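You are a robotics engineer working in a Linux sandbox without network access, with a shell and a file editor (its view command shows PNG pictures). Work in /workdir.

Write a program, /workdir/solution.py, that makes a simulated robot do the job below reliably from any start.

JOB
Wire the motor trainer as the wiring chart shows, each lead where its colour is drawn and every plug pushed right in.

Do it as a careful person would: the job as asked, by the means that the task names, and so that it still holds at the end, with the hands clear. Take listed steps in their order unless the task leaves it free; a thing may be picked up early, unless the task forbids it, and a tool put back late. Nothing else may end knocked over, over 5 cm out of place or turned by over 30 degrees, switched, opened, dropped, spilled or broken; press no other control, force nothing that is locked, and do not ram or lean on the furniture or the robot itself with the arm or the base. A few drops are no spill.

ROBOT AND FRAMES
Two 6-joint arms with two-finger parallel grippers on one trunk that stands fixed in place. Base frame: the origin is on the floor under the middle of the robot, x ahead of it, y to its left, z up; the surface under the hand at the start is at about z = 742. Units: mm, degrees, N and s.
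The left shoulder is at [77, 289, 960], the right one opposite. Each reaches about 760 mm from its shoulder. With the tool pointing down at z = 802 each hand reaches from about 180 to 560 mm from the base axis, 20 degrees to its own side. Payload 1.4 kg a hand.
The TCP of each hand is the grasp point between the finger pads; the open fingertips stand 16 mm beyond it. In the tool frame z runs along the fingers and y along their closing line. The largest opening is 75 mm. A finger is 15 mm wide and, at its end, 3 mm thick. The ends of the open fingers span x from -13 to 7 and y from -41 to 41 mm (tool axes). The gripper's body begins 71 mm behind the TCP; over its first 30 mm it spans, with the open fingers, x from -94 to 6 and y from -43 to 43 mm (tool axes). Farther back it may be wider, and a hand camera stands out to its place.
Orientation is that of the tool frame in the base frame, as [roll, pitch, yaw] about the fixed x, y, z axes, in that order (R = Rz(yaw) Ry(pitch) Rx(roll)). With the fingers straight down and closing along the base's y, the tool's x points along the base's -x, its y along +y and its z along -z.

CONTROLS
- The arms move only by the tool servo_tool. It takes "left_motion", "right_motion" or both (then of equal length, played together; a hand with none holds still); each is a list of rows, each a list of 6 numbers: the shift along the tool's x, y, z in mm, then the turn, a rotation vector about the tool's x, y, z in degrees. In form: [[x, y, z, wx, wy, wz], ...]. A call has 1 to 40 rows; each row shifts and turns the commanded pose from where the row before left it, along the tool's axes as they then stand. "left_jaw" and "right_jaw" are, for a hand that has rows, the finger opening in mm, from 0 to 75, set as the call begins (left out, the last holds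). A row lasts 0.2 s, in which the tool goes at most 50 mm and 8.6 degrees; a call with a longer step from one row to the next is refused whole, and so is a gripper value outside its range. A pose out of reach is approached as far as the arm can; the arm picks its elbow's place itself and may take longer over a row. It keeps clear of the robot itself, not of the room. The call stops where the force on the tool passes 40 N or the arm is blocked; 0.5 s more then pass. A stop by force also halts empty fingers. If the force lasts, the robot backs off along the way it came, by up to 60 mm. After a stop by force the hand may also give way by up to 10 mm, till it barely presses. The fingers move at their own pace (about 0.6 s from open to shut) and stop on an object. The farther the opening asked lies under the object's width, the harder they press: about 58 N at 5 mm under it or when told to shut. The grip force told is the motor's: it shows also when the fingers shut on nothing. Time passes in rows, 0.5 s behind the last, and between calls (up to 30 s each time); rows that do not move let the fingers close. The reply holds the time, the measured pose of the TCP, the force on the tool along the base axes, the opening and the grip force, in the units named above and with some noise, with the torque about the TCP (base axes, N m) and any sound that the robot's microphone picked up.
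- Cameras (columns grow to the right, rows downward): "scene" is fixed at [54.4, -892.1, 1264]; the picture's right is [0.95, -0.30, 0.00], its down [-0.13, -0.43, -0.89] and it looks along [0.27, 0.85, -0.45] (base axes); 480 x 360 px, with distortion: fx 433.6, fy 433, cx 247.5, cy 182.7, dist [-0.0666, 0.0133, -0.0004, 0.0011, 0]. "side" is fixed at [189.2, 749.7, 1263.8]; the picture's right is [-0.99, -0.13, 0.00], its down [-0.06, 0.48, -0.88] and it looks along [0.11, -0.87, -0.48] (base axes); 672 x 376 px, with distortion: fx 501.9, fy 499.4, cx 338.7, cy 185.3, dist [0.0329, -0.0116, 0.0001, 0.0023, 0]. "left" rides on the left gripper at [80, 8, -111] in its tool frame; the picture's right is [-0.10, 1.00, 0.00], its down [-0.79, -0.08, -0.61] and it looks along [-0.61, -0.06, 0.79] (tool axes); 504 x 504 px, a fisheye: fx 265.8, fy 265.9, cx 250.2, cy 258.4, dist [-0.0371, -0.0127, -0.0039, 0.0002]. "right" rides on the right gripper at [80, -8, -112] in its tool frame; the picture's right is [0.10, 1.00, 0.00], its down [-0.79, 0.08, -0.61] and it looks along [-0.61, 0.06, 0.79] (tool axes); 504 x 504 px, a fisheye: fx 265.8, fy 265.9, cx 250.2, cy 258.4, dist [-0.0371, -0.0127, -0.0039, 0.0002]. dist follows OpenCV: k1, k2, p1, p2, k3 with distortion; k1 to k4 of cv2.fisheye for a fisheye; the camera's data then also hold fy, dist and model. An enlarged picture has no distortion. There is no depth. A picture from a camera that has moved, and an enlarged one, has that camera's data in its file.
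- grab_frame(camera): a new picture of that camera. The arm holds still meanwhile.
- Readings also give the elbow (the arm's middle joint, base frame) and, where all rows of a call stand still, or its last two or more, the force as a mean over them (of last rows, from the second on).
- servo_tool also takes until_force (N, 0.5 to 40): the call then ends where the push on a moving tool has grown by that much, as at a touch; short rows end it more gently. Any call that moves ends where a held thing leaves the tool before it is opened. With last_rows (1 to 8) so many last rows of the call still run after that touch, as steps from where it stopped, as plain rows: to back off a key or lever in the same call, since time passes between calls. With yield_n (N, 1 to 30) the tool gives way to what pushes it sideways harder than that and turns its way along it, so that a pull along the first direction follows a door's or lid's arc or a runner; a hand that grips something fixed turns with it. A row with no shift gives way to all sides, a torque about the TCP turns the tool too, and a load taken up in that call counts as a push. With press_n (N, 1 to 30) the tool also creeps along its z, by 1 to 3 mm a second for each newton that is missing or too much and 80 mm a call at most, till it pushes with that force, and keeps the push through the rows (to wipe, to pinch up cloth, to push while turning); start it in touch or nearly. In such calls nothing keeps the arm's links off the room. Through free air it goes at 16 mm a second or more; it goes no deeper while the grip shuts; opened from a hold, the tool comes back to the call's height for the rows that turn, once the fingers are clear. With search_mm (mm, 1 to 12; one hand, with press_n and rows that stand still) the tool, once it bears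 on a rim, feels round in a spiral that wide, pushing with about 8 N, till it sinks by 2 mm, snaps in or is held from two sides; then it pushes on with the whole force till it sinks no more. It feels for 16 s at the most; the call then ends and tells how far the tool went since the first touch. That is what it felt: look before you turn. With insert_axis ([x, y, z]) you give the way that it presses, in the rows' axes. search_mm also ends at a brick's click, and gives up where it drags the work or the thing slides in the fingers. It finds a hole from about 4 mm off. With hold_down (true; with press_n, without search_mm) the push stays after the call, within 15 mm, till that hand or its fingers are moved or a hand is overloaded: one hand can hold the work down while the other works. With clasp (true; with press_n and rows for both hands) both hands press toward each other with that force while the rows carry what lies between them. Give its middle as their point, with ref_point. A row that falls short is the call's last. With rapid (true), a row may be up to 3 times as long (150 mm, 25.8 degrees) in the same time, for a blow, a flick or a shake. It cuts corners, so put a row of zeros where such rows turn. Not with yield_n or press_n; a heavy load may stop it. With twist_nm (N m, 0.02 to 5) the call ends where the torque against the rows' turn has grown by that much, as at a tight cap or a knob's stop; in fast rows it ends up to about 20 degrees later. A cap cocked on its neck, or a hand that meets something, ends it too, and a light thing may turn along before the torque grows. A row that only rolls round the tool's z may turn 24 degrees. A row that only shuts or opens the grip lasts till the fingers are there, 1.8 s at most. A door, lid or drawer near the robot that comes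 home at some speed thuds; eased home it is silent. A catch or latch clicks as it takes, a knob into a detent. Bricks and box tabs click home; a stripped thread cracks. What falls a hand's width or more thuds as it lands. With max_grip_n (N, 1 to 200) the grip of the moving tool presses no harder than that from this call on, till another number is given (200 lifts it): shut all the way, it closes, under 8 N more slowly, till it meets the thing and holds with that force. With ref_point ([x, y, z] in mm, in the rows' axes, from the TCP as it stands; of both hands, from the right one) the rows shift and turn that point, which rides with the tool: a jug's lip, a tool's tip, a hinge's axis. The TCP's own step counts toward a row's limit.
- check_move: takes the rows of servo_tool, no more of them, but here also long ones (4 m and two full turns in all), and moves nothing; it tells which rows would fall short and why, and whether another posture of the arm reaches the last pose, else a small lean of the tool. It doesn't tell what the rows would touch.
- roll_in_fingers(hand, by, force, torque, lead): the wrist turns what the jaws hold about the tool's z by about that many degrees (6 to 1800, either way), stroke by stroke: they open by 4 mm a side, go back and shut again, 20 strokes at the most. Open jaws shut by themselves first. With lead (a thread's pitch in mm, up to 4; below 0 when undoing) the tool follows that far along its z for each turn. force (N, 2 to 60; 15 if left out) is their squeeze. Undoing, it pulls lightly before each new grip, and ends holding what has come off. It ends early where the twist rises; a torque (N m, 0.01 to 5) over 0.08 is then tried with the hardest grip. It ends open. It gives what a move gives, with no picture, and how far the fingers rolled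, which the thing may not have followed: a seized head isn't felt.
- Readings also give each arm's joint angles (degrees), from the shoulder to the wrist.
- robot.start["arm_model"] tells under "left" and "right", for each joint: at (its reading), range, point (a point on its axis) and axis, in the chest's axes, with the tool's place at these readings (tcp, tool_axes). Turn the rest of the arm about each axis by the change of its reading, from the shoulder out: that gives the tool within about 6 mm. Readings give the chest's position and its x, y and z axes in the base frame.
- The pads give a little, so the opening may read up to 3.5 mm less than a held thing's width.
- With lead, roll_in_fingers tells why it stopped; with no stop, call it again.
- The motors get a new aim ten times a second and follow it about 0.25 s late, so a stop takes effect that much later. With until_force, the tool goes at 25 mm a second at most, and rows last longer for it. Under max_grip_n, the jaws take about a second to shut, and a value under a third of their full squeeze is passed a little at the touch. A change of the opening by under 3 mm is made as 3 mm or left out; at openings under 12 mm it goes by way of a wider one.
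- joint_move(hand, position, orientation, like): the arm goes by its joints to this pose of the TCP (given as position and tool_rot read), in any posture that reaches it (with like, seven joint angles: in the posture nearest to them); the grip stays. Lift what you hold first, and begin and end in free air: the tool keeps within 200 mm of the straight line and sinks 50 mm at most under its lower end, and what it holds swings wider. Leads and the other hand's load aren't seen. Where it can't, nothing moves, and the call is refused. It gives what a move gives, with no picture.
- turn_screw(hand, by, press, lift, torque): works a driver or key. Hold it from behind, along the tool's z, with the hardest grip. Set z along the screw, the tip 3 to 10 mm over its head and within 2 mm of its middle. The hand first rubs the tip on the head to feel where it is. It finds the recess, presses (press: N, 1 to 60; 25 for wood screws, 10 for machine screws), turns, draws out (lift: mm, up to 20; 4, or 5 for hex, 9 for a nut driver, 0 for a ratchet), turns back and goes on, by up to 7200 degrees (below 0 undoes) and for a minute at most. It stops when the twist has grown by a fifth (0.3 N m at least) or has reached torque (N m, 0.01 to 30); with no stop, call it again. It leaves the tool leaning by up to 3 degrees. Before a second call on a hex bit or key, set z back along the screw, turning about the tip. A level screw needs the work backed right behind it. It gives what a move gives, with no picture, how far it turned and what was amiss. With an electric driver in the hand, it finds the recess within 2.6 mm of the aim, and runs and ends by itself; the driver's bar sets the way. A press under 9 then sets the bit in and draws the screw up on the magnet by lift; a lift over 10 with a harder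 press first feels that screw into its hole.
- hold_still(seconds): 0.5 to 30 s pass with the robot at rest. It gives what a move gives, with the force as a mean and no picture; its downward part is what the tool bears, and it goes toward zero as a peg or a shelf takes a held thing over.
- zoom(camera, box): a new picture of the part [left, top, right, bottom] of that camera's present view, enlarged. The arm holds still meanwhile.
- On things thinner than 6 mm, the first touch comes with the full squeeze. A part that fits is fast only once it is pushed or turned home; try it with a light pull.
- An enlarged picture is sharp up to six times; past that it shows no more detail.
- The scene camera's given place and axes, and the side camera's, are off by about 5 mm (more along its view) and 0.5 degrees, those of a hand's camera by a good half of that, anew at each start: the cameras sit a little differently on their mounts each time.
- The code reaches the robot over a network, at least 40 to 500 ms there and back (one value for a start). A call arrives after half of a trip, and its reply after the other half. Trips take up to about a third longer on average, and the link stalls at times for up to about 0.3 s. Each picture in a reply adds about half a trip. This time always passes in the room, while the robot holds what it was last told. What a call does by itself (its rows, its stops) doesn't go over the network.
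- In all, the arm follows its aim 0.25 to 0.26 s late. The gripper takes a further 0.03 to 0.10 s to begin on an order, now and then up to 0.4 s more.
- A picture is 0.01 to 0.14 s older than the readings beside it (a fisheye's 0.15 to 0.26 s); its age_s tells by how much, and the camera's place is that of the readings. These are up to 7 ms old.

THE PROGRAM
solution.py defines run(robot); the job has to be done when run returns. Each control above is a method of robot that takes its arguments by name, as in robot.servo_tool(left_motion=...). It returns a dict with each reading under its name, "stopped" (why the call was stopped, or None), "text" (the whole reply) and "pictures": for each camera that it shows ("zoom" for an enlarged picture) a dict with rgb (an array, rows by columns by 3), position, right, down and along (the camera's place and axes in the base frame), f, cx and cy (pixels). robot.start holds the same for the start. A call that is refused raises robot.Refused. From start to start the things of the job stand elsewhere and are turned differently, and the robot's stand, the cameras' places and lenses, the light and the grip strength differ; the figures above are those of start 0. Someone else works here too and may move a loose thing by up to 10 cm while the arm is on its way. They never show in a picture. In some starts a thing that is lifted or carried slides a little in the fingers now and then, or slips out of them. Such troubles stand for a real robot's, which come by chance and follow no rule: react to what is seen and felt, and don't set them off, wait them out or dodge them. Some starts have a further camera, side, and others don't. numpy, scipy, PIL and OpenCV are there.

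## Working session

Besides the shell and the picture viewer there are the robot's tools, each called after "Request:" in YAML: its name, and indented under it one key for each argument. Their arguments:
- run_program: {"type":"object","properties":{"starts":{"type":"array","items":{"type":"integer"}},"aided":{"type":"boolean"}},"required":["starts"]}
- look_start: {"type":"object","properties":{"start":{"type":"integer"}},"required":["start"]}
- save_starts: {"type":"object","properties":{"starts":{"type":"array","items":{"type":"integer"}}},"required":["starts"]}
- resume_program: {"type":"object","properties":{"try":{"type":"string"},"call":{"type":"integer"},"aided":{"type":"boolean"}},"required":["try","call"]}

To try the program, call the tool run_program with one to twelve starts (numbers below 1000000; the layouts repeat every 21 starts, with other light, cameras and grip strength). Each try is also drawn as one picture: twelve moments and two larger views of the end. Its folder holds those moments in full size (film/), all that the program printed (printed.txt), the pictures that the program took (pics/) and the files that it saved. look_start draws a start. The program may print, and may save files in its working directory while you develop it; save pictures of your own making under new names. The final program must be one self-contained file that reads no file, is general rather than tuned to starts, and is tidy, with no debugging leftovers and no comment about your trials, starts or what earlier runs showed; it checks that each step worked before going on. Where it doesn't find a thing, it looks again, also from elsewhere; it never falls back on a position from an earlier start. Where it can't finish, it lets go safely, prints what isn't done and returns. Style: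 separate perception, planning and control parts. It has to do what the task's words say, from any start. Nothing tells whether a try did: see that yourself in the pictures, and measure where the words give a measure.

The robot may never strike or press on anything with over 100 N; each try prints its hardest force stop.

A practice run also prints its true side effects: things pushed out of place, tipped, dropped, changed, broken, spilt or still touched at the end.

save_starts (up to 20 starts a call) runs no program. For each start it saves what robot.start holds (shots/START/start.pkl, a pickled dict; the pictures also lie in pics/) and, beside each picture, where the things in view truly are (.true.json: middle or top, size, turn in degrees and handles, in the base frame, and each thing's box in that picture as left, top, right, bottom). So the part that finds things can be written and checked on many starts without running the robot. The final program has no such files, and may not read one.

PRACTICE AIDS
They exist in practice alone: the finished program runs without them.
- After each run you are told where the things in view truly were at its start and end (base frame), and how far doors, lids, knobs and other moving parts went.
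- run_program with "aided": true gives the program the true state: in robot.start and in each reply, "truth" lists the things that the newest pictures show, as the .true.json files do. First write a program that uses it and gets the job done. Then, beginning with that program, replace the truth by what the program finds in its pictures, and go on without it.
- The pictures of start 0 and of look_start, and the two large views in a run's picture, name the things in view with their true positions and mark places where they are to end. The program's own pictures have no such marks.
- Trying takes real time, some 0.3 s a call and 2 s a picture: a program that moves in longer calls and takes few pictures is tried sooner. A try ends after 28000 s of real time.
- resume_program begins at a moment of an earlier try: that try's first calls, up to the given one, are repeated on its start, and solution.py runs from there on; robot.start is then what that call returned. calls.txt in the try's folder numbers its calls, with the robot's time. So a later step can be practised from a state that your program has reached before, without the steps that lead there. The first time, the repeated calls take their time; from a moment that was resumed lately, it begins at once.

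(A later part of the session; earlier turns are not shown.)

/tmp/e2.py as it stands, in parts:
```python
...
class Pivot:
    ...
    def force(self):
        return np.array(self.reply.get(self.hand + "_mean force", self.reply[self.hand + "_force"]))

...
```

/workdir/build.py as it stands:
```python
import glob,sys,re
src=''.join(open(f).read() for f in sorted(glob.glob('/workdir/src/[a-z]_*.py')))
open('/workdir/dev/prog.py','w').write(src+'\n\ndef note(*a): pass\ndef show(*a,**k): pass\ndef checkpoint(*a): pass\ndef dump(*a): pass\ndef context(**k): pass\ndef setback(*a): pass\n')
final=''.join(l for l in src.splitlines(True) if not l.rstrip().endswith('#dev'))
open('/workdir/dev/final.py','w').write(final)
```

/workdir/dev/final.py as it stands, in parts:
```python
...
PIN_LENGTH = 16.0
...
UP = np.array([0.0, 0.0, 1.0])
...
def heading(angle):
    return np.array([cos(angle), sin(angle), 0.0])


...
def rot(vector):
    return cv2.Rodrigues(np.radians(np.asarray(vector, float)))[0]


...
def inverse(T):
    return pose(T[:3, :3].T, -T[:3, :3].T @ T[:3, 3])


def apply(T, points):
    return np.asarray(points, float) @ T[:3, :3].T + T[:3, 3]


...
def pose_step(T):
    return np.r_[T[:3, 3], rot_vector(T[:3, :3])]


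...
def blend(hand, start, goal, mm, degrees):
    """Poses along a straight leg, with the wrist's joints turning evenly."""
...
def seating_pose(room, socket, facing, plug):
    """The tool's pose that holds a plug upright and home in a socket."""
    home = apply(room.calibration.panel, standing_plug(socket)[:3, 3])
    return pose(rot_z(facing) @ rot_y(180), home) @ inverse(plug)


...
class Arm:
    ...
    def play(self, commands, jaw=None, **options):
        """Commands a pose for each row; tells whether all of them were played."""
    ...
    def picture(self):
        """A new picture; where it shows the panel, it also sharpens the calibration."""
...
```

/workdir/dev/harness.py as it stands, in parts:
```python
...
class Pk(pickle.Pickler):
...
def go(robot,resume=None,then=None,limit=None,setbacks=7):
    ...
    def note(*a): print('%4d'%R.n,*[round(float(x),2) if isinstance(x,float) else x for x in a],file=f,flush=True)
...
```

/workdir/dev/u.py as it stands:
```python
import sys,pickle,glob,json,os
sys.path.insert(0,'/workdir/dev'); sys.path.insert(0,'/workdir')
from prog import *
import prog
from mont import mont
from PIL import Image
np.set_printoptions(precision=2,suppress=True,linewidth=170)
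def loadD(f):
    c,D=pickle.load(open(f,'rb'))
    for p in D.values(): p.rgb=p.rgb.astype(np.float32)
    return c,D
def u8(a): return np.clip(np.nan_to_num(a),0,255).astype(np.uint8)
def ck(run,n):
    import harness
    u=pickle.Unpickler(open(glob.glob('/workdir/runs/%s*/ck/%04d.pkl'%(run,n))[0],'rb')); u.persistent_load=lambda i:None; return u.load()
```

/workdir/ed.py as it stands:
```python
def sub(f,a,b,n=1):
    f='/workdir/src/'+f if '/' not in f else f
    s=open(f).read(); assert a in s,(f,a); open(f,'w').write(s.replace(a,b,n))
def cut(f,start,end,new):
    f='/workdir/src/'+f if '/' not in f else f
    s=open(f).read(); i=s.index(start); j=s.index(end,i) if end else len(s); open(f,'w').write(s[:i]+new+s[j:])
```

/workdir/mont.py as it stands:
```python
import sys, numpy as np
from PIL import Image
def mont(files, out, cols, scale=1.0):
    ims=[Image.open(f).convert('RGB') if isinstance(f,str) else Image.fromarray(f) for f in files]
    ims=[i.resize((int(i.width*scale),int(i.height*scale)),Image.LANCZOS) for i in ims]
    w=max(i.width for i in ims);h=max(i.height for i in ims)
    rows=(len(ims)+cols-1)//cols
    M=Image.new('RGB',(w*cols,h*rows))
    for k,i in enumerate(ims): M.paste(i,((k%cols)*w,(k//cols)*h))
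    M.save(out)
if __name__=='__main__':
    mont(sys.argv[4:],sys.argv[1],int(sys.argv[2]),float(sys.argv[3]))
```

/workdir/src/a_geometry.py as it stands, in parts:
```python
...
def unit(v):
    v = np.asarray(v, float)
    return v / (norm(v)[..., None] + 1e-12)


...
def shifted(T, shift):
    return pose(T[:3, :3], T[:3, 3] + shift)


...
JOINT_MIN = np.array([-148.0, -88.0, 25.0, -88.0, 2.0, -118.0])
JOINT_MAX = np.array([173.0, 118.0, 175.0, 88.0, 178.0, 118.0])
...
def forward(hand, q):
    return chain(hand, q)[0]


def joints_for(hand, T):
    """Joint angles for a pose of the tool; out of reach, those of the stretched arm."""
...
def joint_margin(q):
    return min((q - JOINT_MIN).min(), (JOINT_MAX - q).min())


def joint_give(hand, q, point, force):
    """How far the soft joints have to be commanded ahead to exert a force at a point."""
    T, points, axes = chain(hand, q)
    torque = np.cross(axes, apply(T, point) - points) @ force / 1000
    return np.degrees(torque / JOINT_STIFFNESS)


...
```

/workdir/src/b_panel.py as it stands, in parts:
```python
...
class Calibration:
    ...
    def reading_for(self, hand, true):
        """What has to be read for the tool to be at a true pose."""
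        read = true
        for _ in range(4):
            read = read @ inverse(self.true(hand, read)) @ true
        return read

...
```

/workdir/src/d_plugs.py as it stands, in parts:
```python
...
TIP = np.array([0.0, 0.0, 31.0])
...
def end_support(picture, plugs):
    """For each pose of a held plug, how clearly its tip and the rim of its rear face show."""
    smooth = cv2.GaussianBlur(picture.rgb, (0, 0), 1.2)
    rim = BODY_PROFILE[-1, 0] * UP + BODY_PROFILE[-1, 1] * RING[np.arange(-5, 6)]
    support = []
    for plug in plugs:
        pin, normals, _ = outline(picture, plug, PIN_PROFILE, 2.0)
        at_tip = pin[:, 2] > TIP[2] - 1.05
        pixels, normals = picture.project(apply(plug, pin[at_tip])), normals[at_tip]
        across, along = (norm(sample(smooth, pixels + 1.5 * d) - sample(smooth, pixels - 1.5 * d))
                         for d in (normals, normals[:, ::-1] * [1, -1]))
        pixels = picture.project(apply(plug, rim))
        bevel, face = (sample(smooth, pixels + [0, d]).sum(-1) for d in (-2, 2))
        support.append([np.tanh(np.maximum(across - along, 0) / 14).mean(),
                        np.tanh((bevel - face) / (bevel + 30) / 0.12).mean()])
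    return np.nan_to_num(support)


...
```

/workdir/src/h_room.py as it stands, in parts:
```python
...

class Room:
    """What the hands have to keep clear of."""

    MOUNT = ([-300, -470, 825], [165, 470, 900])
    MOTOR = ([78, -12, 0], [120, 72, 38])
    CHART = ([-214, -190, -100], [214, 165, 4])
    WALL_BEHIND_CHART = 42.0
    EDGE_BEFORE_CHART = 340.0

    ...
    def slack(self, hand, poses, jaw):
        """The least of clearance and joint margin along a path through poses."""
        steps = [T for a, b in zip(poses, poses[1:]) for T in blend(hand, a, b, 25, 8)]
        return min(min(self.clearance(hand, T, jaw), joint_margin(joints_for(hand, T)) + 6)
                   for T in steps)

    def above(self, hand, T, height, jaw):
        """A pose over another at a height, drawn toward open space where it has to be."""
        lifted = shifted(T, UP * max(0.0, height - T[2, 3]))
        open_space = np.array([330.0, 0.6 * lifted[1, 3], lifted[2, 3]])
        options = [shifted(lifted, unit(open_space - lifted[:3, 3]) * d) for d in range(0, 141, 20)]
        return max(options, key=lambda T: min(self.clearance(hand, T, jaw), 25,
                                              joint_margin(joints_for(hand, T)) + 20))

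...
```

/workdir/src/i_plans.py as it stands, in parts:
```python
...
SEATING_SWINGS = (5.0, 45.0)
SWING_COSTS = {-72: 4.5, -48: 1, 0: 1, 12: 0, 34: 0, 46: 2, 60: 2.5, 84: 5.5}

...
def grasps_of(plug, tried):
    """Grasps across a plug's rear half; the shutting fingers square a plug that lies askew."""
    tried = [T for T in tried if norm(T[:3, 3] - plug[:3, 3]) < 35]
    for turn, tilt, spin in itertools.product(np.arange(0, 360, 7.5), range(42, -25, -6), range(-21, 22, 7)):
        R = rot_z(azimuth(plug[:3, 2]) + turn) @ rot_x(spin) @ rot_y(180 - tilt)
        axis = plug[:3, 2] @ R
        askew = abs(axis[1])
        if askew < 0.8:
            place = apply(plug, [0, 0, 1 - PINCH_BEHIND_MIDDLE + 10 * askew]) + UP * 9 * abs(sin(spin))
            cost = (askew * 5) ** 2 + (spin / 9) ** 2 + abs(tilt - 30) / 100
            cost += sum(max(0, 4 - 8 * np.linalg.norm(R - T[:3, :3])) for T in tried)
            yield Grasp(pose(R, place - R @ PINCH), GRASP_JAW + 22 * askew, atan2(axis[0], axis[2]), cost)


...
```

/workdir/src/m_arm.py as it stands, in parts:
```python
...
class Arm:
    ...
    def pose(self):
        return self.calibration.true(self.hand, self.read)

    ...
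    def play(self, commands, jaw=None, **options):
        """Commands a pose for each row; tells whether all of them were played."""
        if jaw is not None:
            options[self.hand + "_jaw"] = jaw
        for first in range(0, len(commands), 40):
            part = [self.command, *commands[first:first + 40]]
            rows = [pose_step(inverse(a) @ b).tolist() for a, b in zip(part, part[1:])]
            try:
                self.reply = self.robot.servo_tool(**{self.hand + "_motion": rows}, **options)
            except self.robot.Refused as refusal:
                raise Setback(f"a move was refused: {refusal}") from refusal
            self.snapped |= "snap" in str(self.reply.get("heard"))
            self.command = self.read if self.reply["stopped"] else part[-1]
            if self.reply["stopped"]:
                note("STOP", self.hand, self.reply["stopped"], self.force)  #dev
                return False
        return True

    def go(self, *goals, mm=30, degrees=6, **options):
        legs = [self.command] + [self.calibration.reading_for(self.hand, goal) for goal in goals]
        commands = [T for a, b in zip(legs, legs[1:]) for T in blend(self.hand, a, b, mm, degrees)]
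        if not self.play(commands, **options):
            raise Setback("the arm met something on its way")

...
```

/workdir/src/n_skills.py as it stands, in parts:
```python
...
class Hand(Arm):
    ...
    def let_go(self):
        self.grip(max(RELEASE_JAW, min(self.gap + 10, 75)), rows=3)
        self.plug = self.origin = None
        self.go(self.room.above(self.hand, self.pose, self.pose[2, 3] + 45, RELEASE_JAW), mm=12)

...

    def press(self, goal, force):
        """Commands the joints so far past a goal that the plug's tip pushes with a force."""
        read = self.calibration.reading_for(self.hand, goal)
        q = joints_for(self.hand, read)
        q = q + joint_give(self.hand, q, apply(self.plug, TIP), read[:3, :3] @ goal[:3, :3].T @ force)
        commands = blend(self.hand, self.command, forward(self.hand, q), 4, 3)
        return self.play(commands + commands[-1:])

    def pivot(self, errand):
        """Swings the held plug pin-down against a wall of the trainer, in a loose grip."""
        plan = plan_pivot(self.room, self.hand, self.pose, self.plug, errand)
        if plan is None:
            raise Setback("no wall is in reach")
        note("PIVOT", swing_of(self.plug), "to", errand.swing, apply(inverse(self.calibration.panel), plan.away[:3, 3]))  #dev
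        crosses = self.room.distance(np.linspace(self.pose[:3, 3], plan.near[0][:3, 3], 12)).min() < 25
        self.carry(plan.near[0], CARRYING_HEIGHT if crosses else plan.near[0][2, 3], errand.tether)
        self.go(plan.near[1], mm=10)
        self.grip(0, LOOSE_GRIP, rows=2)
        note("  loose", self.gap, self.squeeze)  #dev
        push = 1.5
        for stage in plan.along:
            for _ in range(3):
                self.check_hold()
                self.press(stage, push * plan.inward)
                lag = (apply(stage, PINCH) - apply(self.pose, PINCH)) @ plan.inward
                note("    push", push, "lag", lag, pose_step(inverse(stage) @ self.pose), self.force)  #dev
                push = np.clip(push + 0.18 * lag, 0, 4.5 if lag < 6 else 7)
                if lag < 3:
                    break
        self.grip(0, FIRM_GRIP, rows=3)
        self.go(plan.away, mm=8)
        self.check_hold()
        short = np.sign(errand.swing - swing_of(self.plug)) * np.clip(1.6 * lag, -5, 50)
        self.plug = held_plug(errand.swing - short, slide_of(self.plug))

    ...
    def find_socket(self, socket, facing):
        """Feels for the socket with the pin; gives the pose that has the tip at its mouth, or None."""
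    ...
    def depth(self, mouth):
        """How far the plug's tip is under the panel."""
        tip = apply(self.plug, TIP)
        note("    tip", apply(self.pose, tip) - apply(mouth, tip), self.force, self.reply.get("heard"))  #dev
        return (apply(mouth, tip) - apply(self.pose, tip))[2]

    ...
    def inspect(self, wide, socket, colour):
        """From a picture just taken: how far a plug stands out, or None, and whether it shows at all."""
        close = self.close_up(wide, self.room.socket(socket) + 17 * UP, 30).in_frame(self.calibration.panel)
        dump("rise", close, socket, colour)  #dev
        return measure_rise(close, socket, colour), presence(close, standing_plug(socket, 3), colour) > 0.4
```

View /workdir/v/a.png

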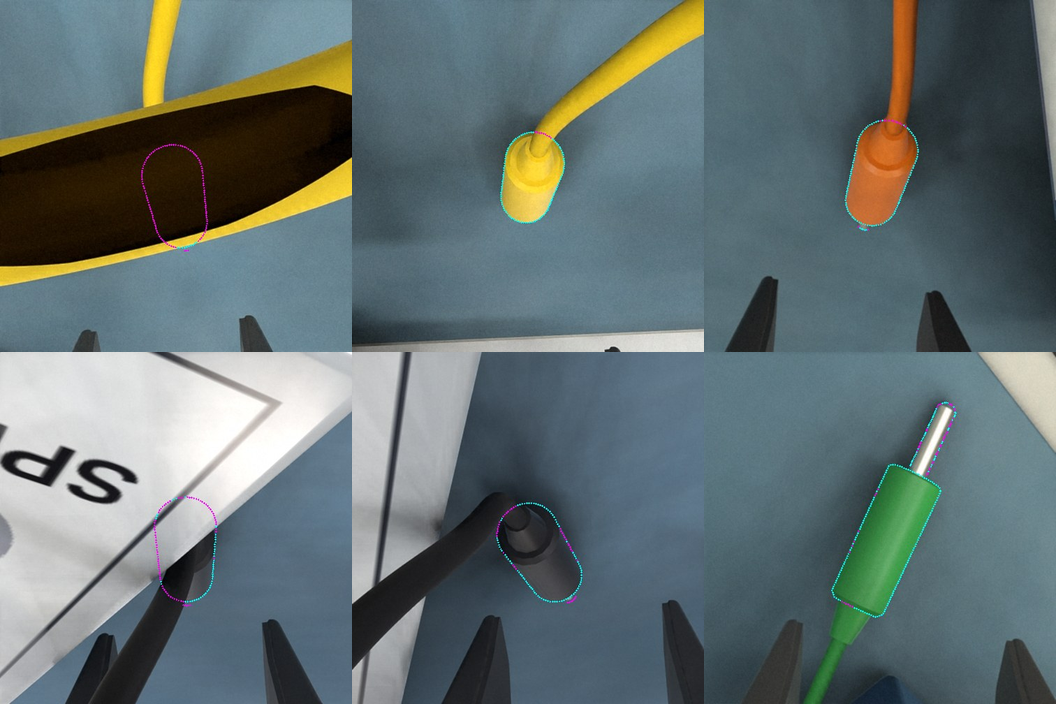

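```bash
cd /workdir; ./lg 026_start105 728 792 | grep -E "tip \[|STOP|SEATED|holds|rise" | grep -v ends | cut -c1-150; ./lg 026_start110 180 218 | grep -E "tip \[|STOP|SEATED|holds|rise" | grep -v ends| cut -c1-150; for d in runs/026*; do echo -n "$(basename $d | cut -c10-) "; grep -E " tip \[.*snap" $d/log.txt | grep -v ends | sed 's/.*\] \[//; s/\].*//' | awk '{printf "%d ", $3}'; echo; done
```

```text
 737 holds 32.37 for 21.66 facing 18.67 [5.6 0.1 -6.8] sure 0.89
 745 tip [-1.4 0. -5.8] [1.2 0.5 4. ] None
 746 tip [-3.2 -0.7 -13.1] [0.9 -0.3 7.7] None
 747 tip [-4.2 0.4 -16.4] [0.8 0.2 15.6] None
 748 tip [-5.3 0.7 -19.8] [-1.1 1. 18.5] None
 749 tip [-7.6 1.3 -22.3] [-1.8 1.3 22.4] None
 750 tip [-8.7 1.2 -23.5] [1.1 0.4 24.4] None
 751 tip [-9.9 2.8 -29. ] [0.6 -0.7 26.2] None
 752 STOP left stopped in row 5 (left hand): the arm was blocked; the commanded pose is now the measured one [-0.3 0.3 3.7]
 752 tip [-1.1 0.8 -15.4] [-0.3 0.3 3.7] None
 757 rise 4 red 2.75 0.81 0.95
 757 SEATED red 4 snap False rise 2.75 True
 765 tip [-6.2 -1.1 -19.8] [-0.6 1.5 18.9] None
 766 tip [-7.9 -0.7 -21.7] [-0.1 1.7 22.6] None
 767 tip [-10.1 0.8 -24.7] [-1.7 2.8 25.6] None
 768 tip [-11.9 2.1 -29.4] [0.2 1.5 27.6] None
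 769 STOP left stopped in row 4 (left hand): the arm was blocked; the commanded pose is now the measured one [-0.5 1.3 5. ]
 769 tip [-3.4 -0.3 -16.6] [-0.5 1.3 5. ] None
 774 rise 4 red 2.42 0.77 0.95
 774 SEATED red 4 snap False rise 2.42 True
 782 tip [-4.4 -0.2 -19.4] [-0.3 2.2 19. ] None
 783 tip [-6.2 0.9 -21.1] [-2.6 1.6 23.2] None
 784 tip [-8.5 2.2 -24. ] [-0.2 1.3 26.3] None
 785 tip [-9.9 3.3 -29.1] [-0.4 1.7 27. ] None
 786 STOP left stopped in row 4 (left hand): the arm was blocked; the commanded pose is now the measured one [2.1 0.3 5.7]
 786 tip [-2.1 0.6 -15.9] [2.1 0.3 5.7] None
 791 rise 4 red 2.47 0.78 0.94
 791 SEATED red 4 snap False rise 2.47 True
 183 holds 18.46 for 20.44 facing 12.82 [-1.7 0.3 -10.1] sure 1.0
 186 holds 18.59 for 18.46 facing 2.8 [-1.6 0.3 -10.2] sure 0.78
 194 tip [-2. -0.3 -11.1] [3.4 -1.3 6.3] None
 195 tip [-2.9 -0.1 -18.2] [-2.6 1.2 9.9] snap
 196 tip [-3.9 -0.1 -19.8] [-2.2 1.2 17.3] None
 202 rise 1 black 3.97 0.64 1.0
 202 SEATED black 1 snap True rise 3.97 True
 210 tip [-5.7 0.1 -17.6] [-0.6 1.7 17.3] None
 211 tip [-7.6 2. -20.1] [-1. 0.7 21.5] None
 212 tip [-9.1 2.5 -23.4] [-0.8 0.9 24.8] None
 213 STOP left stopped in row 6 (left hand): the arm was blocked; the commanded pose is now the measured one [0. -0.3 4.2]
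 213 tip [-1.4 0.4 -13.8] [0. -0.3 4.2] None
 218 rise 1 black -0.68 0.62 0.99
 218 SEATED black 1 snap False rise -0.68 True
105 24 9 11 27 20 23 19 14 14 23 
106 10 20 11 6 15 
107 23 
108 14 
109 15 17 19 22 13 19 19 
110 21 16 9 18 16 20 20 
111 15 
112 13 9 20 19 17 20 13 15 
113 18 
115 6 14 14 14 15 14 9 23 
117 
118 20 19 14 14 15 16 20 15 21 10 18 22 
```

```bash
cd /workdir; cp -r src src_026; cat > e1.py <<'E'
from ed import *
sub('a_geometry.py','''def joint_give(''','''def in_range(hand, T, margin=0.0):
    """A pose as it is, or what becomes of it where the joints' ranges end."""
    q = joints_for(hand, T)
    return T if joint_margin(q) >= margin else forward(hand, np.clip(q, JOINT_MIN + margin, JOINT_MAX - margin))


def eased(hand, T):
    """A pose at the same place, turned as far as the joints' ranges demand."""
    for _ in range(6):
        T = pose(in_range(hand, T, 8)[:3, :3], T[:3, 3])
    return T


def joint_give(''')
sub('h_room.py','''joint_margin(joints_for(hand, T)) + 6)
                   for T in steps)''','''joint_margin(joints_for(hand, T)) + 8)
                   for T in steps)''')
sub('h_room.py','''options = [shifted(lifted, unit(open_space - lifted[:3, 3]) * d) for d in range(0, 141, 20)]''',
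 '''options = [eased(hand, shifted(lifted, unit(open_space - lifted[:3, 3]) * d)) for d in range(0, 141, 20)]''')
sub('m_arm.py','''        for first in range(0, len(commands), 40):''','''        commands = [in_range(self.hand, T) for T in commands]
        for first in range(0, len(commands), 40):''')
sub('m_arm.py','''            self.command = self.read if self.reply["stopped"] else part[-1]
            if self.reply["stopped"]:
''','''            self.command = part[-1]
            if self.reply["stopped"] or "out of reach" in self.reply["text"]:
                self.command = self.read
''')
sub('d_plugs.py','''        at_tip = pin[:, 2] > TIP[2] - 1.05
''','''        at_tip = pin[:, 2] >= min(TIP[2] - 1.05, pin[:, 2].max())
''')
sub('i_plans.py','''SWING_COSTS = {-72: 4.5, -48: 1, 0: 1, 12: 0, 34: 0, 46: 2, 60: 2.5, 84: 5.5}''','''SWING_COSTS = {-72: 4.5, -48: 1, 0: 1, 12: 0, 34: 0, 46: 2, 80: 2.5, 96: 4.5}''')
sub('i_plans.py','''abs(tilt - 30) / 100
''','''abs(tilt - 30) / 100 + max(0, -tilt) / 8
''')
E
python3 e1.py; python3 build.py; ls runs/026_start109/ck runs/026_start110/ck | head -30 | tr '\n' ' '; ./lg 026_start109 74 150 | grep -E "==|tip \[|STOP|SEATED|holds|rise|MISS" | grep -v ends | cut -c1-150
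```

```text
runs/026_start109/ck: 0025.pkl 0043.pkl 0055.pkl 0071.pkl 0074.pkl 0087.pkl 0106.pkl 0149.pkl 0163.pkl 0182.pkl 0198.pkl 0218.pkl 0253.pkl 0284.pkl 0314.pkl 0331.pkl 0345.pkl 0359.pkl 0375.pkl 0388.pkl 0401.pkl 0418.pkl 0433.pkl 0450.pkl 0467.pkl 0470.pkl 0473.pkl 0476.pkl 0510.pkl  74 == plug red t=120 {0: 'red'}
 87 == picked red t=140 {0: 'red'}
 100 holds 36.73 for 30.99 facing 18.91 [2.2 0.3 -4.1] sure 0.7982854
 103 holds 37.56 for 30.99 facing -11.07 [6.4 0.4 -6.2] sure 0.69
 106 holds 30.64 for 30.99 facing -101.05 [2.6 0. -5.5] sure 0.8
 106 == present red 4 t=168 {0: 'red'}
 114 tip [1.7 -1.5 0.4] [2. -1.4 6.2] None
 115 MISSED [1.1 2.2 1.3]
 125 tip [-0.2 -0.7 -4.2] [-2.3 1.5 4.5] None
 126 tip [-0.6 0.2 -7.8] [-5.8 3.1 11.7] None
 127 tip [-1.7 0.6 -10. ] [1.4 0.3 18.2] None
 128 tip [-3.7 2.6 -13.3] [-0.4 0.1 21.9] None
 129 tip [-6.1 2.8 -15. ] [-3.6 3.1 25.3] None
 130 STOP left stopped in row 5 (left hand): the arm was blocked; the commanded pose is now the measured one [-1.4 1.2 1.8]
 130 tip [-1.2 -1.6 -6.9] [-1.4 1.2 1.8] None
 135 rise 4 red 8.97 0.91 1.0
 135 SEATED red 4 snap False rise 8.97 True
 143 tip [-4.6 1.8 -21.8] [0.7 0. 17.2] snap
 149 rise 4 red -0.85 0.89 0.96
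 149 SEATED red 4 snap True rise -0.85 True
 149 == plug black t=230 {0: 'red', 4: 'red'}
```

```bash
cd /workdir; python3 - <<'E'
from ed import *
sub('n_skills.py','''    def press(self, goal, force):
        """Commands the joints so far past a goal that the plug's tip pushes with a force."""
        read = self.calibration.reading_for(self.hand, goal)
        q = joints_for(self.hand, read)
        q = q + joint_give(self.hand, q, apply(self.plug, TIP), read[:3, :3] @ goal[:3, :3].T @ force)
        commands = blend(self.hand, self.command, forward(self.hand, q), 4, 3)
        return self.play(commands + commands[-1:])
''','''    def pressing(self, goal, force):
        """The command that sets the joints so far past a goal that the plug's tip pushes with a force."""
        read = self.calibration.reading_for(self.hand, goal)
        q = joints_for(self.hand, read)
        return forward(self.hand, q + joint_give(self.hand, q, apply(self.plug, TIP),
                                                 read[:3, :3] @ goal[:3, :3].T @ force))

    def press(self, goal, force):
        commands = blend(self.hand, self.command, self.pressing(goal, force), 4, 3)
        return self.play(commands + commands[-1:])

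    def rock(self, goal, force, angle):
        """Presses while the plug is rocked round its pin, which frees one that binds askew."""
        pin = self.plug @ pose(np.eye(3), TIP - PIN_LENGTH / 2 * UP)
        turns = [angle * heading(a) for a in range(0, 361, 45)] + [np.zeros(3)]
        commands = [self.pressing(goal @ pin @ pose(rot(turn), np.zeros(3)) @ inverse(pin), force) for turn in turns]
        return self.play(blend(self.hand, self.command, commands[0], 4, 3) + commands[1:] + commands[-1:])
''')
E
python3 build.py; cat > solution.py <<'E'
import sys; sys.path.insert(0,'/workdir/dev')
import harness
from harness import *
def then(job,R):
    h=job.hands['left']
    mouth=h.find_socket(4,-101.05)
    home=shifted(mouth,-PIN_LENGTH*UP)
    for f,a in ((14,0),(14,3),(14,6),(18,0),(18,3),(18,6),(22,6),(22,9)):
        ok=h.rock(home,-f*UP,a); prog.note('rock',f,a,pose_step(inverse(home)@h.pose)[3:],h.reply['left_moment']); h.depth(mouth)
        if h.snapped or not ok: break
    h.press(h.pose,0*UP); h.let_go(); prog.note(h.inspect(h.picture(),4,'red'))
def run(robot):
    harness.go(robot,resume='/workdir/runs/026_start109/ck/0106.pkl',then=then,setbacks=0)
E
```

```text
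(no output)
```

Request:
resume_program:
  try: "026_start109"
  call: 106

```text
start 109: the program ran to its end; ended at 185 s after 12 calls; force stops 0; side effects: mt red lead a is still touched; mt red lead is still touched; picture: runs/029_start109/film.png
truly, at the start (base frame, mm): red patch lead middle [311.0, 260.0, 745.0]; red plug middle [293.0, 164.0, 748.0], turned 3.0 degrees; red plug middle [335.0, 166.0, 748.0], turned 3.0 degrees; black patch lead middle [448.0, 215.0, 745.0]; black plug middle [405.0, 128.0, 748.0], turned -12.0 degrees; black plug middle [446.0, 118.0, 748.0], turned 163.0 degrees; yellow patch lead middle [525.0, 263.0, 745.0]; yellow plug middle [507.0, 167.0, 748.0], turned 3.0 degrees; yellow plug middle [549.0, 169.0, 748.0], turned 4.0 degrees; green patch lead middle [366.0, -404.0, 746.0]; green plug middle [322.0, -316.0, 748.0], turned 16.0 degrees; green plug middle [355.0, -312.0, 748.0], turned 18.0 degrees; blue patch lead middle [415.0, -380.0, 747.0]; blue plug middle [400.0, -286.0, 748.0], turned -1.0 degrees; blue plug middle [441.0, -285.0, 748.0], turned -5.0 degrees; orange patch lead middle [523.0, -422.0, 745.0]
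truly, at the end (base frame, mm): red patch lead middle [504.0, -24.0, 856.0]; red plug middle [479.0, -58.0, 807.0], turned 24.0 degrees; red plug middle [462.0, 38.0, 803.0], turned -136.0 degrees; black patch lead middle [448.0, 215.0, 745.0]; black plug middle [405.0, 128.0, 748.0], turned -14.0 degrees; black plug middle [446.0, 118.0, 748.0], turned 163.0 degrees; yellow patch lead middle [525.0, 263.0, 745.0]; yellow plug middle [507.0, 167.0, 748.0], turned 3.0 degrees; yellow plug middle [549.0, 169.0, 748.0], turned 4.0 degrees; green patch lead middle [366.0, -404.0, 746.0]; green plug middle [322.0, -316.0, 748.0], turned 16.0 degrees; green plug middle [355.0, -312.0, 748.0], turned 18.0 degrees; blue patch lead middle [415.0, -380.0, 747.0]; blue plug middle [400.0, -286.0, 748.0], turned -1.0 degrees; blue plug middle [441.0, -285.0, 748.0], turned -5.0 degrees; orange patch lead middle [523.0, -422.0, 745.0]
ERR
```

```bash
cd /workdir; ./lg 029_start109 | grep -v desc
```

```text
 108 line 0 [-0.1 -0.9 -0.8 -0.1 -0.1 0.1]
 114 tip [-0.8 -1.9 -3.1] [-1.3 0.9 5.1] None
 115 tip [-1.9 -1.6 -7.6] [-7.4 5.2 11.8] None
 116 rock 14 0 [0.1 -0.4 -0.1] [-0.14, 0.05, -0.01]
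 116 tip [-1.5 -0.3 -8.7] [-0.7 0.7 15.9] None
 117 rock 14 3 [0.7 -0.9 -0.6] [-0.19, 0.12, -0.02]
 117 tip [-2.5 0.4 -13.3] [2.3 -0.5 16. ] None
Traceback (most recent call last):
 File "/workdir/dev/prog.py", line 1333, in play
 self.reply = self.robot.servo_tool(**{self.hand + "_motion": rows}, **options)
 ~~~~~~~~~~~~~~~~~~~~~^^^^^^^^^^^^^^^^^^^^^^^^^^^^^^^^^^^^^^^^^^^^
 File "/workdir/dev/harness.py", line 11, in f
 r=getattr(s.rb,k)(**kw); s.n+=1
Refused: row 7 steps farther than a row can; nothing moved

The above exception was the direct cause of the following exception:

Traceback (most recent call last):
 File "/workdir/dev/harness.py", line 52, in go
 then(job,R) if then else (job.wire(),[job.attempt(h.park) for h in job.hands.values()],note('GIVEUP',job.undone()))
 ~~~~^^^^^^^
 File "solution.py", line 9, in then
 ok=h.rock(home,-f*UP,a); prog.note('rock',f,a,pose_step(inverse(home)@h.pose)[3:],h.reply['left_moment']); h.depth(mouth)
 File "/workdir/dev/prog.py", line 1515, in rock
 return self.play(blend(self.hand, self.command, commands[0], 4, 3) + commands[1:] + commands[-1:])
 ~~~~~~~~~^^^^^^^^^^^^^^^^^^^^^^^^^^^^^^^^^^^^^^^^^^^^^^^^^^^^^^^^^^^^^^^^^^^^^^^^^^^^^^^^^^
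 File "/workdir/dev/prog.py", line 1335, in play
 raise Setback(f"a move was refused: {refusal}") from refusal
prog.Setback: a move was refused: row 7 steps farther than a row can; nothing moved
 117 END real 39 cpu 1
```

```bash
cd /workdir; python3 - <<'E'
from ed import *
sub('n_skills.py','''    def press(self, goal, force):
        commands = blend(self.hand, self.command, self.pressing(goal, force), 4, 3)
        return self.play(commands + commands[-1:])
''','''    def press(self, goal, force):
        commands = path(self.hand, [self.command, self.pressing(goal, force)], 4, 3)
        return self.play(commands + commands[-1:])
''')
sub('n_skills.py','''        return self.play(blend(self.hand, self.command, commands[0], 4, 3) + commands[1:] + commands[-1:])
''','''        return self.play(path(self.hand, [self.command, commands[0]], 5, 3) + path(self.hand, commands, 20, 5))
''')
sub('h_room.py','''class Room:''','''def path(hand, poses, mm, degrees):
    return [T for a, b in zip(poses, poses[1:]) for T in blend(hand, a, b, mm, degrees)]


class Room:''')
sub('h_room.py','''        steps = [T for a, b in zip(poses, poses[1:]) for T in blend(hand, a, b, 25, 8)]
''','')
sub('h_room.py','''for T in steps)''','''for T in path(hand, poses, 25, 8))''')
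sub('m_arm.py','''        commands = [T for a, b in zip(legs, legs[1:]) for T in blend(self.hand, a, b, mm, degrees)]
        if not self.play(commands, **options):''','''        if not self.play(path(self.hand, legs, mm, degrees), **options):''')
E
python3 build.py; sed -i 's/for f,a in .*/for f,a in ((12,4),(12,7),(15,4),(15,7),(18,4),(18,7),(22,7)):/' solution.py
```

```text
(no output)
```

Request:
resume_program:
  try: "026_start109"
  call: 106

```text
start 109: the program ran to its end; ended at 184 s after 11 calls; force stops 0; side effects: mt red lead a is still touched; mt red lead is still touched; picture: runs/030_start109/film.png
truly, at the start (base frame, mm): red patch lead middle [311.0, 260.0, 745.0]; red plug middle [293.0, 164.0, 748.0], turned 3.0 degrees; red plug middle [335.0, 166.0, 748.0], turned 3.0 degrees; black patch lead middle [448.0, 215.0, 745.0]; black plug middle [405.0, 128.0, 748.0], turned -12.0 degrees; black plug middle [446.0, 118.0, 748.0], turned 163.0 degrees; yellow patch lead middle [525.0, 263.0, 745.0]; yellow plug middle [507.0, 167.0, 748.0], turned 3.0 degrees; yellow plug middle [549.0, 169.0, 748.0], turned 4.0 degrees; green patch lead middle [366.0, -404.0, 746.0]; green plug middle [322.0, -316.0, 748.0], turned 16.0 degrees; green plug middle [355.0, -312.0, 748.0], turned 18.0 degrees; blue patch lead middle [415.0, -380.0, 747.0]; blue plug middle [400.0, -286.0, 748.0], turned -1.0 degrees; blue plug middle [441.0, -285.0, 748.0], turned -5.0 degrees; orange patch lead middle [523.0, -422.0, 745.0]
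truly, at the end (base frame, mm): red patch lead middle [504.0, -24.0, 856.0]; red plug middle [479.0, -57.0, 808.0], turned 25.0 degrees; red plug middle [462.0, 38.0, 803.0], turned -136.0 degrees; black patch lead middle [448.0, 215.0, 745.0]; black plug middle [405.0, 128.0, 748.0], turned -14.0 degrees; black plug middle [446.0, 118.0, 748.0], turned 163.0 degrees; yellow patch lead middle [525.0, 263.0, 745.0]; yellow plug middle [507.0, 167.0, 748.0], turned 3.0 degrees; yellow plug middle [549.0, 169.0, 748.0], turned 4.0 degrees; green patch lead middle [366.0, -404.0, 746.0]; green plug middle [322.0, -316.0, 748.0], turned 16.0 degrees; green plug middle [355.0, -312.0, 748.0], turned 18.0 degrees; blue patch lead middle [415.0, -380.0, 747.0]; blue plug middle [400.0, -286.0, 748.0], turned -1.0 degrees; blue plug middle [441.0, -285.0, 748.0], turned -5.0 degrees; orange patch lead middle [523.0, -422.0, 745.0]
ERR
```

```bash
cd /workdir; ./lg 030_start109 | grep -v desc
```

```text
 108 line 0 [0.8 -1.2 -0.4 -0.1 -0.1 0.1]
 114 tip [-1. -1.6 -3.9] [1.4 -1.4 5.3] None
 115 tip [-1.6 -0.7 -7.3] [0.6 0.9 11.8] None
 116 rock 12 4 [0.7 -0.4 -0.7] [-0.17, 0.13, -0.07]
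 116 tip [-2.5 1.3 -13.1] [4. -1.9 12.8] None
Traceback (most recent call last):
 File "/workdir/dev/prog.py", line 1336, in play
 self.reply = self.robot.servo_tool(**{self.hand + "_motion": rows}, **options)
 ~~~~~~~~~~~~~~~~~~~~~^^^^^^^^^^^^^^^^^^^^^^^^^^^^^^^^^^^^^^^^^^^^
 File "/workdir/dev/harness.py", line 11, in f
 r=getattr(s.rb,k)(**kw); s.n+=1
Refused: row 7 steps farther than a row can; nothing moved

The above exception was the direct cause of the following exception:

Traceback (most recent call last):
 File "/workdir/dev/harness.py", line 52, in go
 then(job,R) if then else (job.wire(),[job.attempt(h.park) for h in job.hands.values()],note('GIVEUP',job.undone()))
 ~~~~^^^^^^^
 File "solution.py", line 9, in then
 ok=h.rock(home,-f*UP,a); prog.note('rock',f,a,pose_step(inverse(home)@h.pose)[3:],h.reply['left_moment']); h.depth(mouth)
 File "/workdir/dev/prog.py", line 1517, in rock
 return self.play(path(self.hand, [self.command, commands[0]], 5, 3) + path(self.hand, commands, 20, 5))
 ~~~~~~~~~^^^^^^^^^^^^^^^^^^^^^^^^^^^^^^^^^^^^^^^^^^^^^^^^^^^^^^^^^^^^^^^^^^^^^^^^^^^^^^^^^^^^^^^
 File "/workdir/dev/prog.py", line 1338, in play
 raise Setback(f"a move was refused: {refusal}") from refusal
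prog.Setback: a move was refused: row 7 steps farther than a row can; nothing moved
 116 END real 40 cpu 1
```

```bash
cd /workdir/dev; cat > t32.py <<'E'
from u import *
j=ck('026_start109',106); h=j.hands['left']
home=seating_pose(j.room,4,-101.05,h.plug)
print(joints_for('left',home))
pin = h.plug @ pose(np.eye(3), TIP - PIN_LENGTH / 2 * UP)
for a in range(0,361,45):
    g=home@pin@pose(rot(7*heading(a)),np.zeros(3))@inverse(pin); c=h.pressing(g,-12*UP)
    print(a,joints_for('left',j.calibration.reading_for('left',g)),joints_for('left',c),c[:3,3],in_range('left',c)[:3,3])
E
python3 t32.py
```

```text
[ 36.   62.7  45.6  57.5  62.5 -61.6]
0 [ 34.8  78.7  13.8  79.6  60.1 -62.4] [ 34.7  83.1  16.   80.2  64.2 -62.9] [463.6 -24.7 771.6] [432.8  -3.4 737.4]
45 [ 36.8  78.2  13.8  79.8  65.7 -61.3] [ 36.7  82.6  16.   80.4  68.4 -61.7] [458.8 -29.1 773.8] [428.8  -6.7 739.8]
90 [ 38.3  70.   29.5  68.4  69.9 -60.6] [ 38.3  74.5  31.9  70.3  71.5 -60.6] [456.9 -34.2 774.3] [456.9 -34.2 774.3]
135 [ 38.5  58.3  53.1  51.2  70.3 -60.8] [ 38.5  62.8  55.7  55.   71.8 -60.4] [445.5 -26.1 771.4] [445.5 -26.1 771.4]
180 [ 37.1  53.   64.5  41.1  66.5 -61.3] [ 37.   57.6  67.3  46.2  68.8 -60.8] [440.4 -17.3 767.5] [440.4 -17.3 767.5]
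225 [ 34.9  53.2  65.3  40.2  60.6 -61.8] [ 34.8  57.8  68.   45.2  64.4 -61.5] [444.3 -12.9 765.2] [444.3 -12.9 765.2]
270 [ 33.4  58.5  55.4  48.9  56.4 -62.5] [ 33.3  63.   58.   52.5  61.2 -62.5] [454.9 -14.6 765.9] [454.9 -14.6 765.9]
315 [ 33.4  68.8  34.4  65.2  56.3 -62.9] [ 33.3  73.3  36.8  67.   61.3 -63.3] [466.1 -21.4 768.5] [466.1 -21.4 768.5]
360 [ 34.8  78.7  13.8  79.6  60.1 -62.4] [ 34.7  83.1  16.   80.2  64.2 -62.9] [463.6 -24.7 771.6] [432.8  -3.4 737.4]
```

```bash
cd /workdir; python3 - <<'E'
from ed import *
sub('a_geometry.py','''    return T if joint_margin(q) >= margin else forward(hand, np.clip(q, JOINT_MIN + margin, JOINT_MAX - margin))
''','''    if joint_margin(q) >= margin:
        return T
    q += max(0.0, JOINT_MIN[2] + margin - q[2]) * np.array([0, -0.5, 1, -0.5, 0, 0])
    return forward(hand, np.clip(q, JOINT_MIN + margin, JOINT_MAX - margin))
''')
sub('a_geometry.py','''def joint_give(hand, q, point, force):
    """How far the soft joints have to be commanded ahead to exert a force at a point."""''','''def joint_give(hand, q, point, force, moment=(0, 0, 0)):
    """How far the soft joints have to be commanded ahead to exert a force at a point, and a moment."""''')
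sub('a_geometry.py','''@ force / 1000
''','''@ force / 1000 + axes @ moment
''')
sub('m_arm.py','''        commands = [in_range(self.hand, T) for T in commands]
''','''        commands = path(self.hand, [self.command] + [in_range(self.hand, T) for T in commands], 45, 8)
''')
cut('n_skills.py','    def pressing(','    def pivot(','''    def pressing(self, goal, force, moment=(0, 0, 0)):
        """The command that sets the joints so far past a goal that the plug's tip pushes with a force."""
        read = self.calibration.reading_for(self.hand, goal)
        q, force = joints_for(self.hand, read), read[:3, :3] @ goal[:3, :3].T @ force
        return forward(self.hand, q + joint_give(self.hand, q, apply(self.plug, TIP), force, moment))

    def press(self, goal, force, rocking=0.0):
        """Pushes with the plug; a moment that rocks it all round frees a pin that binds askew."""
        commands = blend(self.hand, self.command, self.pressing(goal, force), 4, 3)
        if rocking:
            commands += [self.pressing(goal, force, rocking * heading(a)) for a in range(0, 361, 40)] + commands[-1:]
        return self.play(commands + commands[-1:])

''')
E
python3 build.py; sed -i 's/for f,a in .*/for f,a in ((12,.5),(12,.9),(15,.5),(15,.9),(18,.5),(18,.9),(22,.9)):/; s/h.rock(/h.press(/' solution.py
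```

```text
(no output)
```

Request:
resume_program:
  try: "026_start109"
  call: 106

```text
start 109: the program ran to its end; ended at 202 s after 18 calls; force stops 0; side effects: none; picture: runs/031_start109/film.png
truly, at the start (base frame, mm): red patch lead middle [311.0, 260.0, 745.0]; red plug middle [293.0, 164.0, 748.0], turned 3.0 degrees; red plug middle [335.0, 166.0, 748.0], turned 3.0 degrees; black patch lead middle [448.0, 215.0, 745.0]; black plug middle [405.0, 128.0, 748.0], turned -12.0 degrees; black plug middle [446.0, 118.0, 748.0], turned 163.0 degrees; yellow patch lead middle [525.0, 263.0, 745.0]; yellow plug middle [507.0, 167.0, 748.0], turned 3.0 degrees; yellow plug middle [549.0, 169.0, 748.0], turned 4.0 degrees; green patch lead middle [366.0, -404.0, 746.0]; green plug middle [322.0, -316.0, 748.0], turned 16.0 degrees; green plug middle [355.0, -312.0, 748.0], turned 18.0 degrees; blue patch lead middle [415.0, -380.0, 747.0]; blue plug middle [400.0, -286.0, 748.0], turned -1.0 degrees; blue plug middle [441.0, -285.0, 748.0], turned -5.0 degrees; orange patch lead middle [523.0, -422.0, 745.0]
truly, at the end (base frame, mm): red patch lead middle [507.0, -21.0, 855.0]; red plug middle [479.0, -57.0, 803.0], turned 24.0 degrees; red plug middle [462.0, 38.0, 803.0], turned -137.0 degrees; black patch lead middle [448.0, 215.0, 745.0]; black plug middle [405.0, 128.0, 748.0], turned -14.0 degrees; black plug middle [446.0, 118.0, 748.0], turned 163.0 degrees; yellow patch lead middle [525.0, 263.0, 745.0]; yellow plug middle [507.0, 167.0, 748.0], turned 3.0 degrees; yellow plug middle [549.0, 169.0, 748.0], turned 4.0 degrees; green patch lead middle [366.0, -404.0, 746.0]; green plug middle [322.0, -316.0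, 748.0], turned 16.0 degrees; green plug middle [355.0, -312.0, 748.0], turned 18.0 degrees; blue patch lead middle [415.0, -380.0, 747.0]; blue plug middle [400.0, -286.0, 748.0], turned -1.0 degrees; blue plug middle [441.0, -285.0, 748.0], turned -5.0 degrees; orange patch lead middle [523.0, -422.0, 745.0]
```

```bash
cd /workdir; ./lg 031_start109 | grep -v desc
```

```text
 108 line 0 [0.8 -1.1 -0.3 -0. -0. 0.1]
 114 tip [-0.2 -0.8 -3.5] [5.7 -3.2 5.4] None
 115 tip [-0.7 0.3 -7.4] [-4.7 3.1 11.4] None
 116 rock 12 0.5 [0.4 -0. 0.1] [-0.23, 0.06, -0.05]
 116 tip [-2.1 -0. -10. ] [-0.5 1.6 11.9] None
 117 rock 12 0.9 [-0.1 0.5 -0.5] [-0.11, 0.18, 0.01]
 117 tip [-0.1 2.7 -12. ] [-3.3 1.8 12.3] None
 118 rock 15 0.5 [0.4 0.4 -0. ] [-0.19, 0.03, -0.01]
 118 tip [-1.8 2.5 -14.9] [-1.1 0.7 14.1] None
 119 rock 15 0.9 [0.3 1.3 -0.1] [-0.21, -0.01, -0.02]
 119 tip [-0.9 4.8 -18.7] [-2.4 2. 14.5] snap
 124 rise 4 red 0.43 0.88 0.96
 124 (0.42976009310207175, True)
 124 END real 89 cpu 1
```

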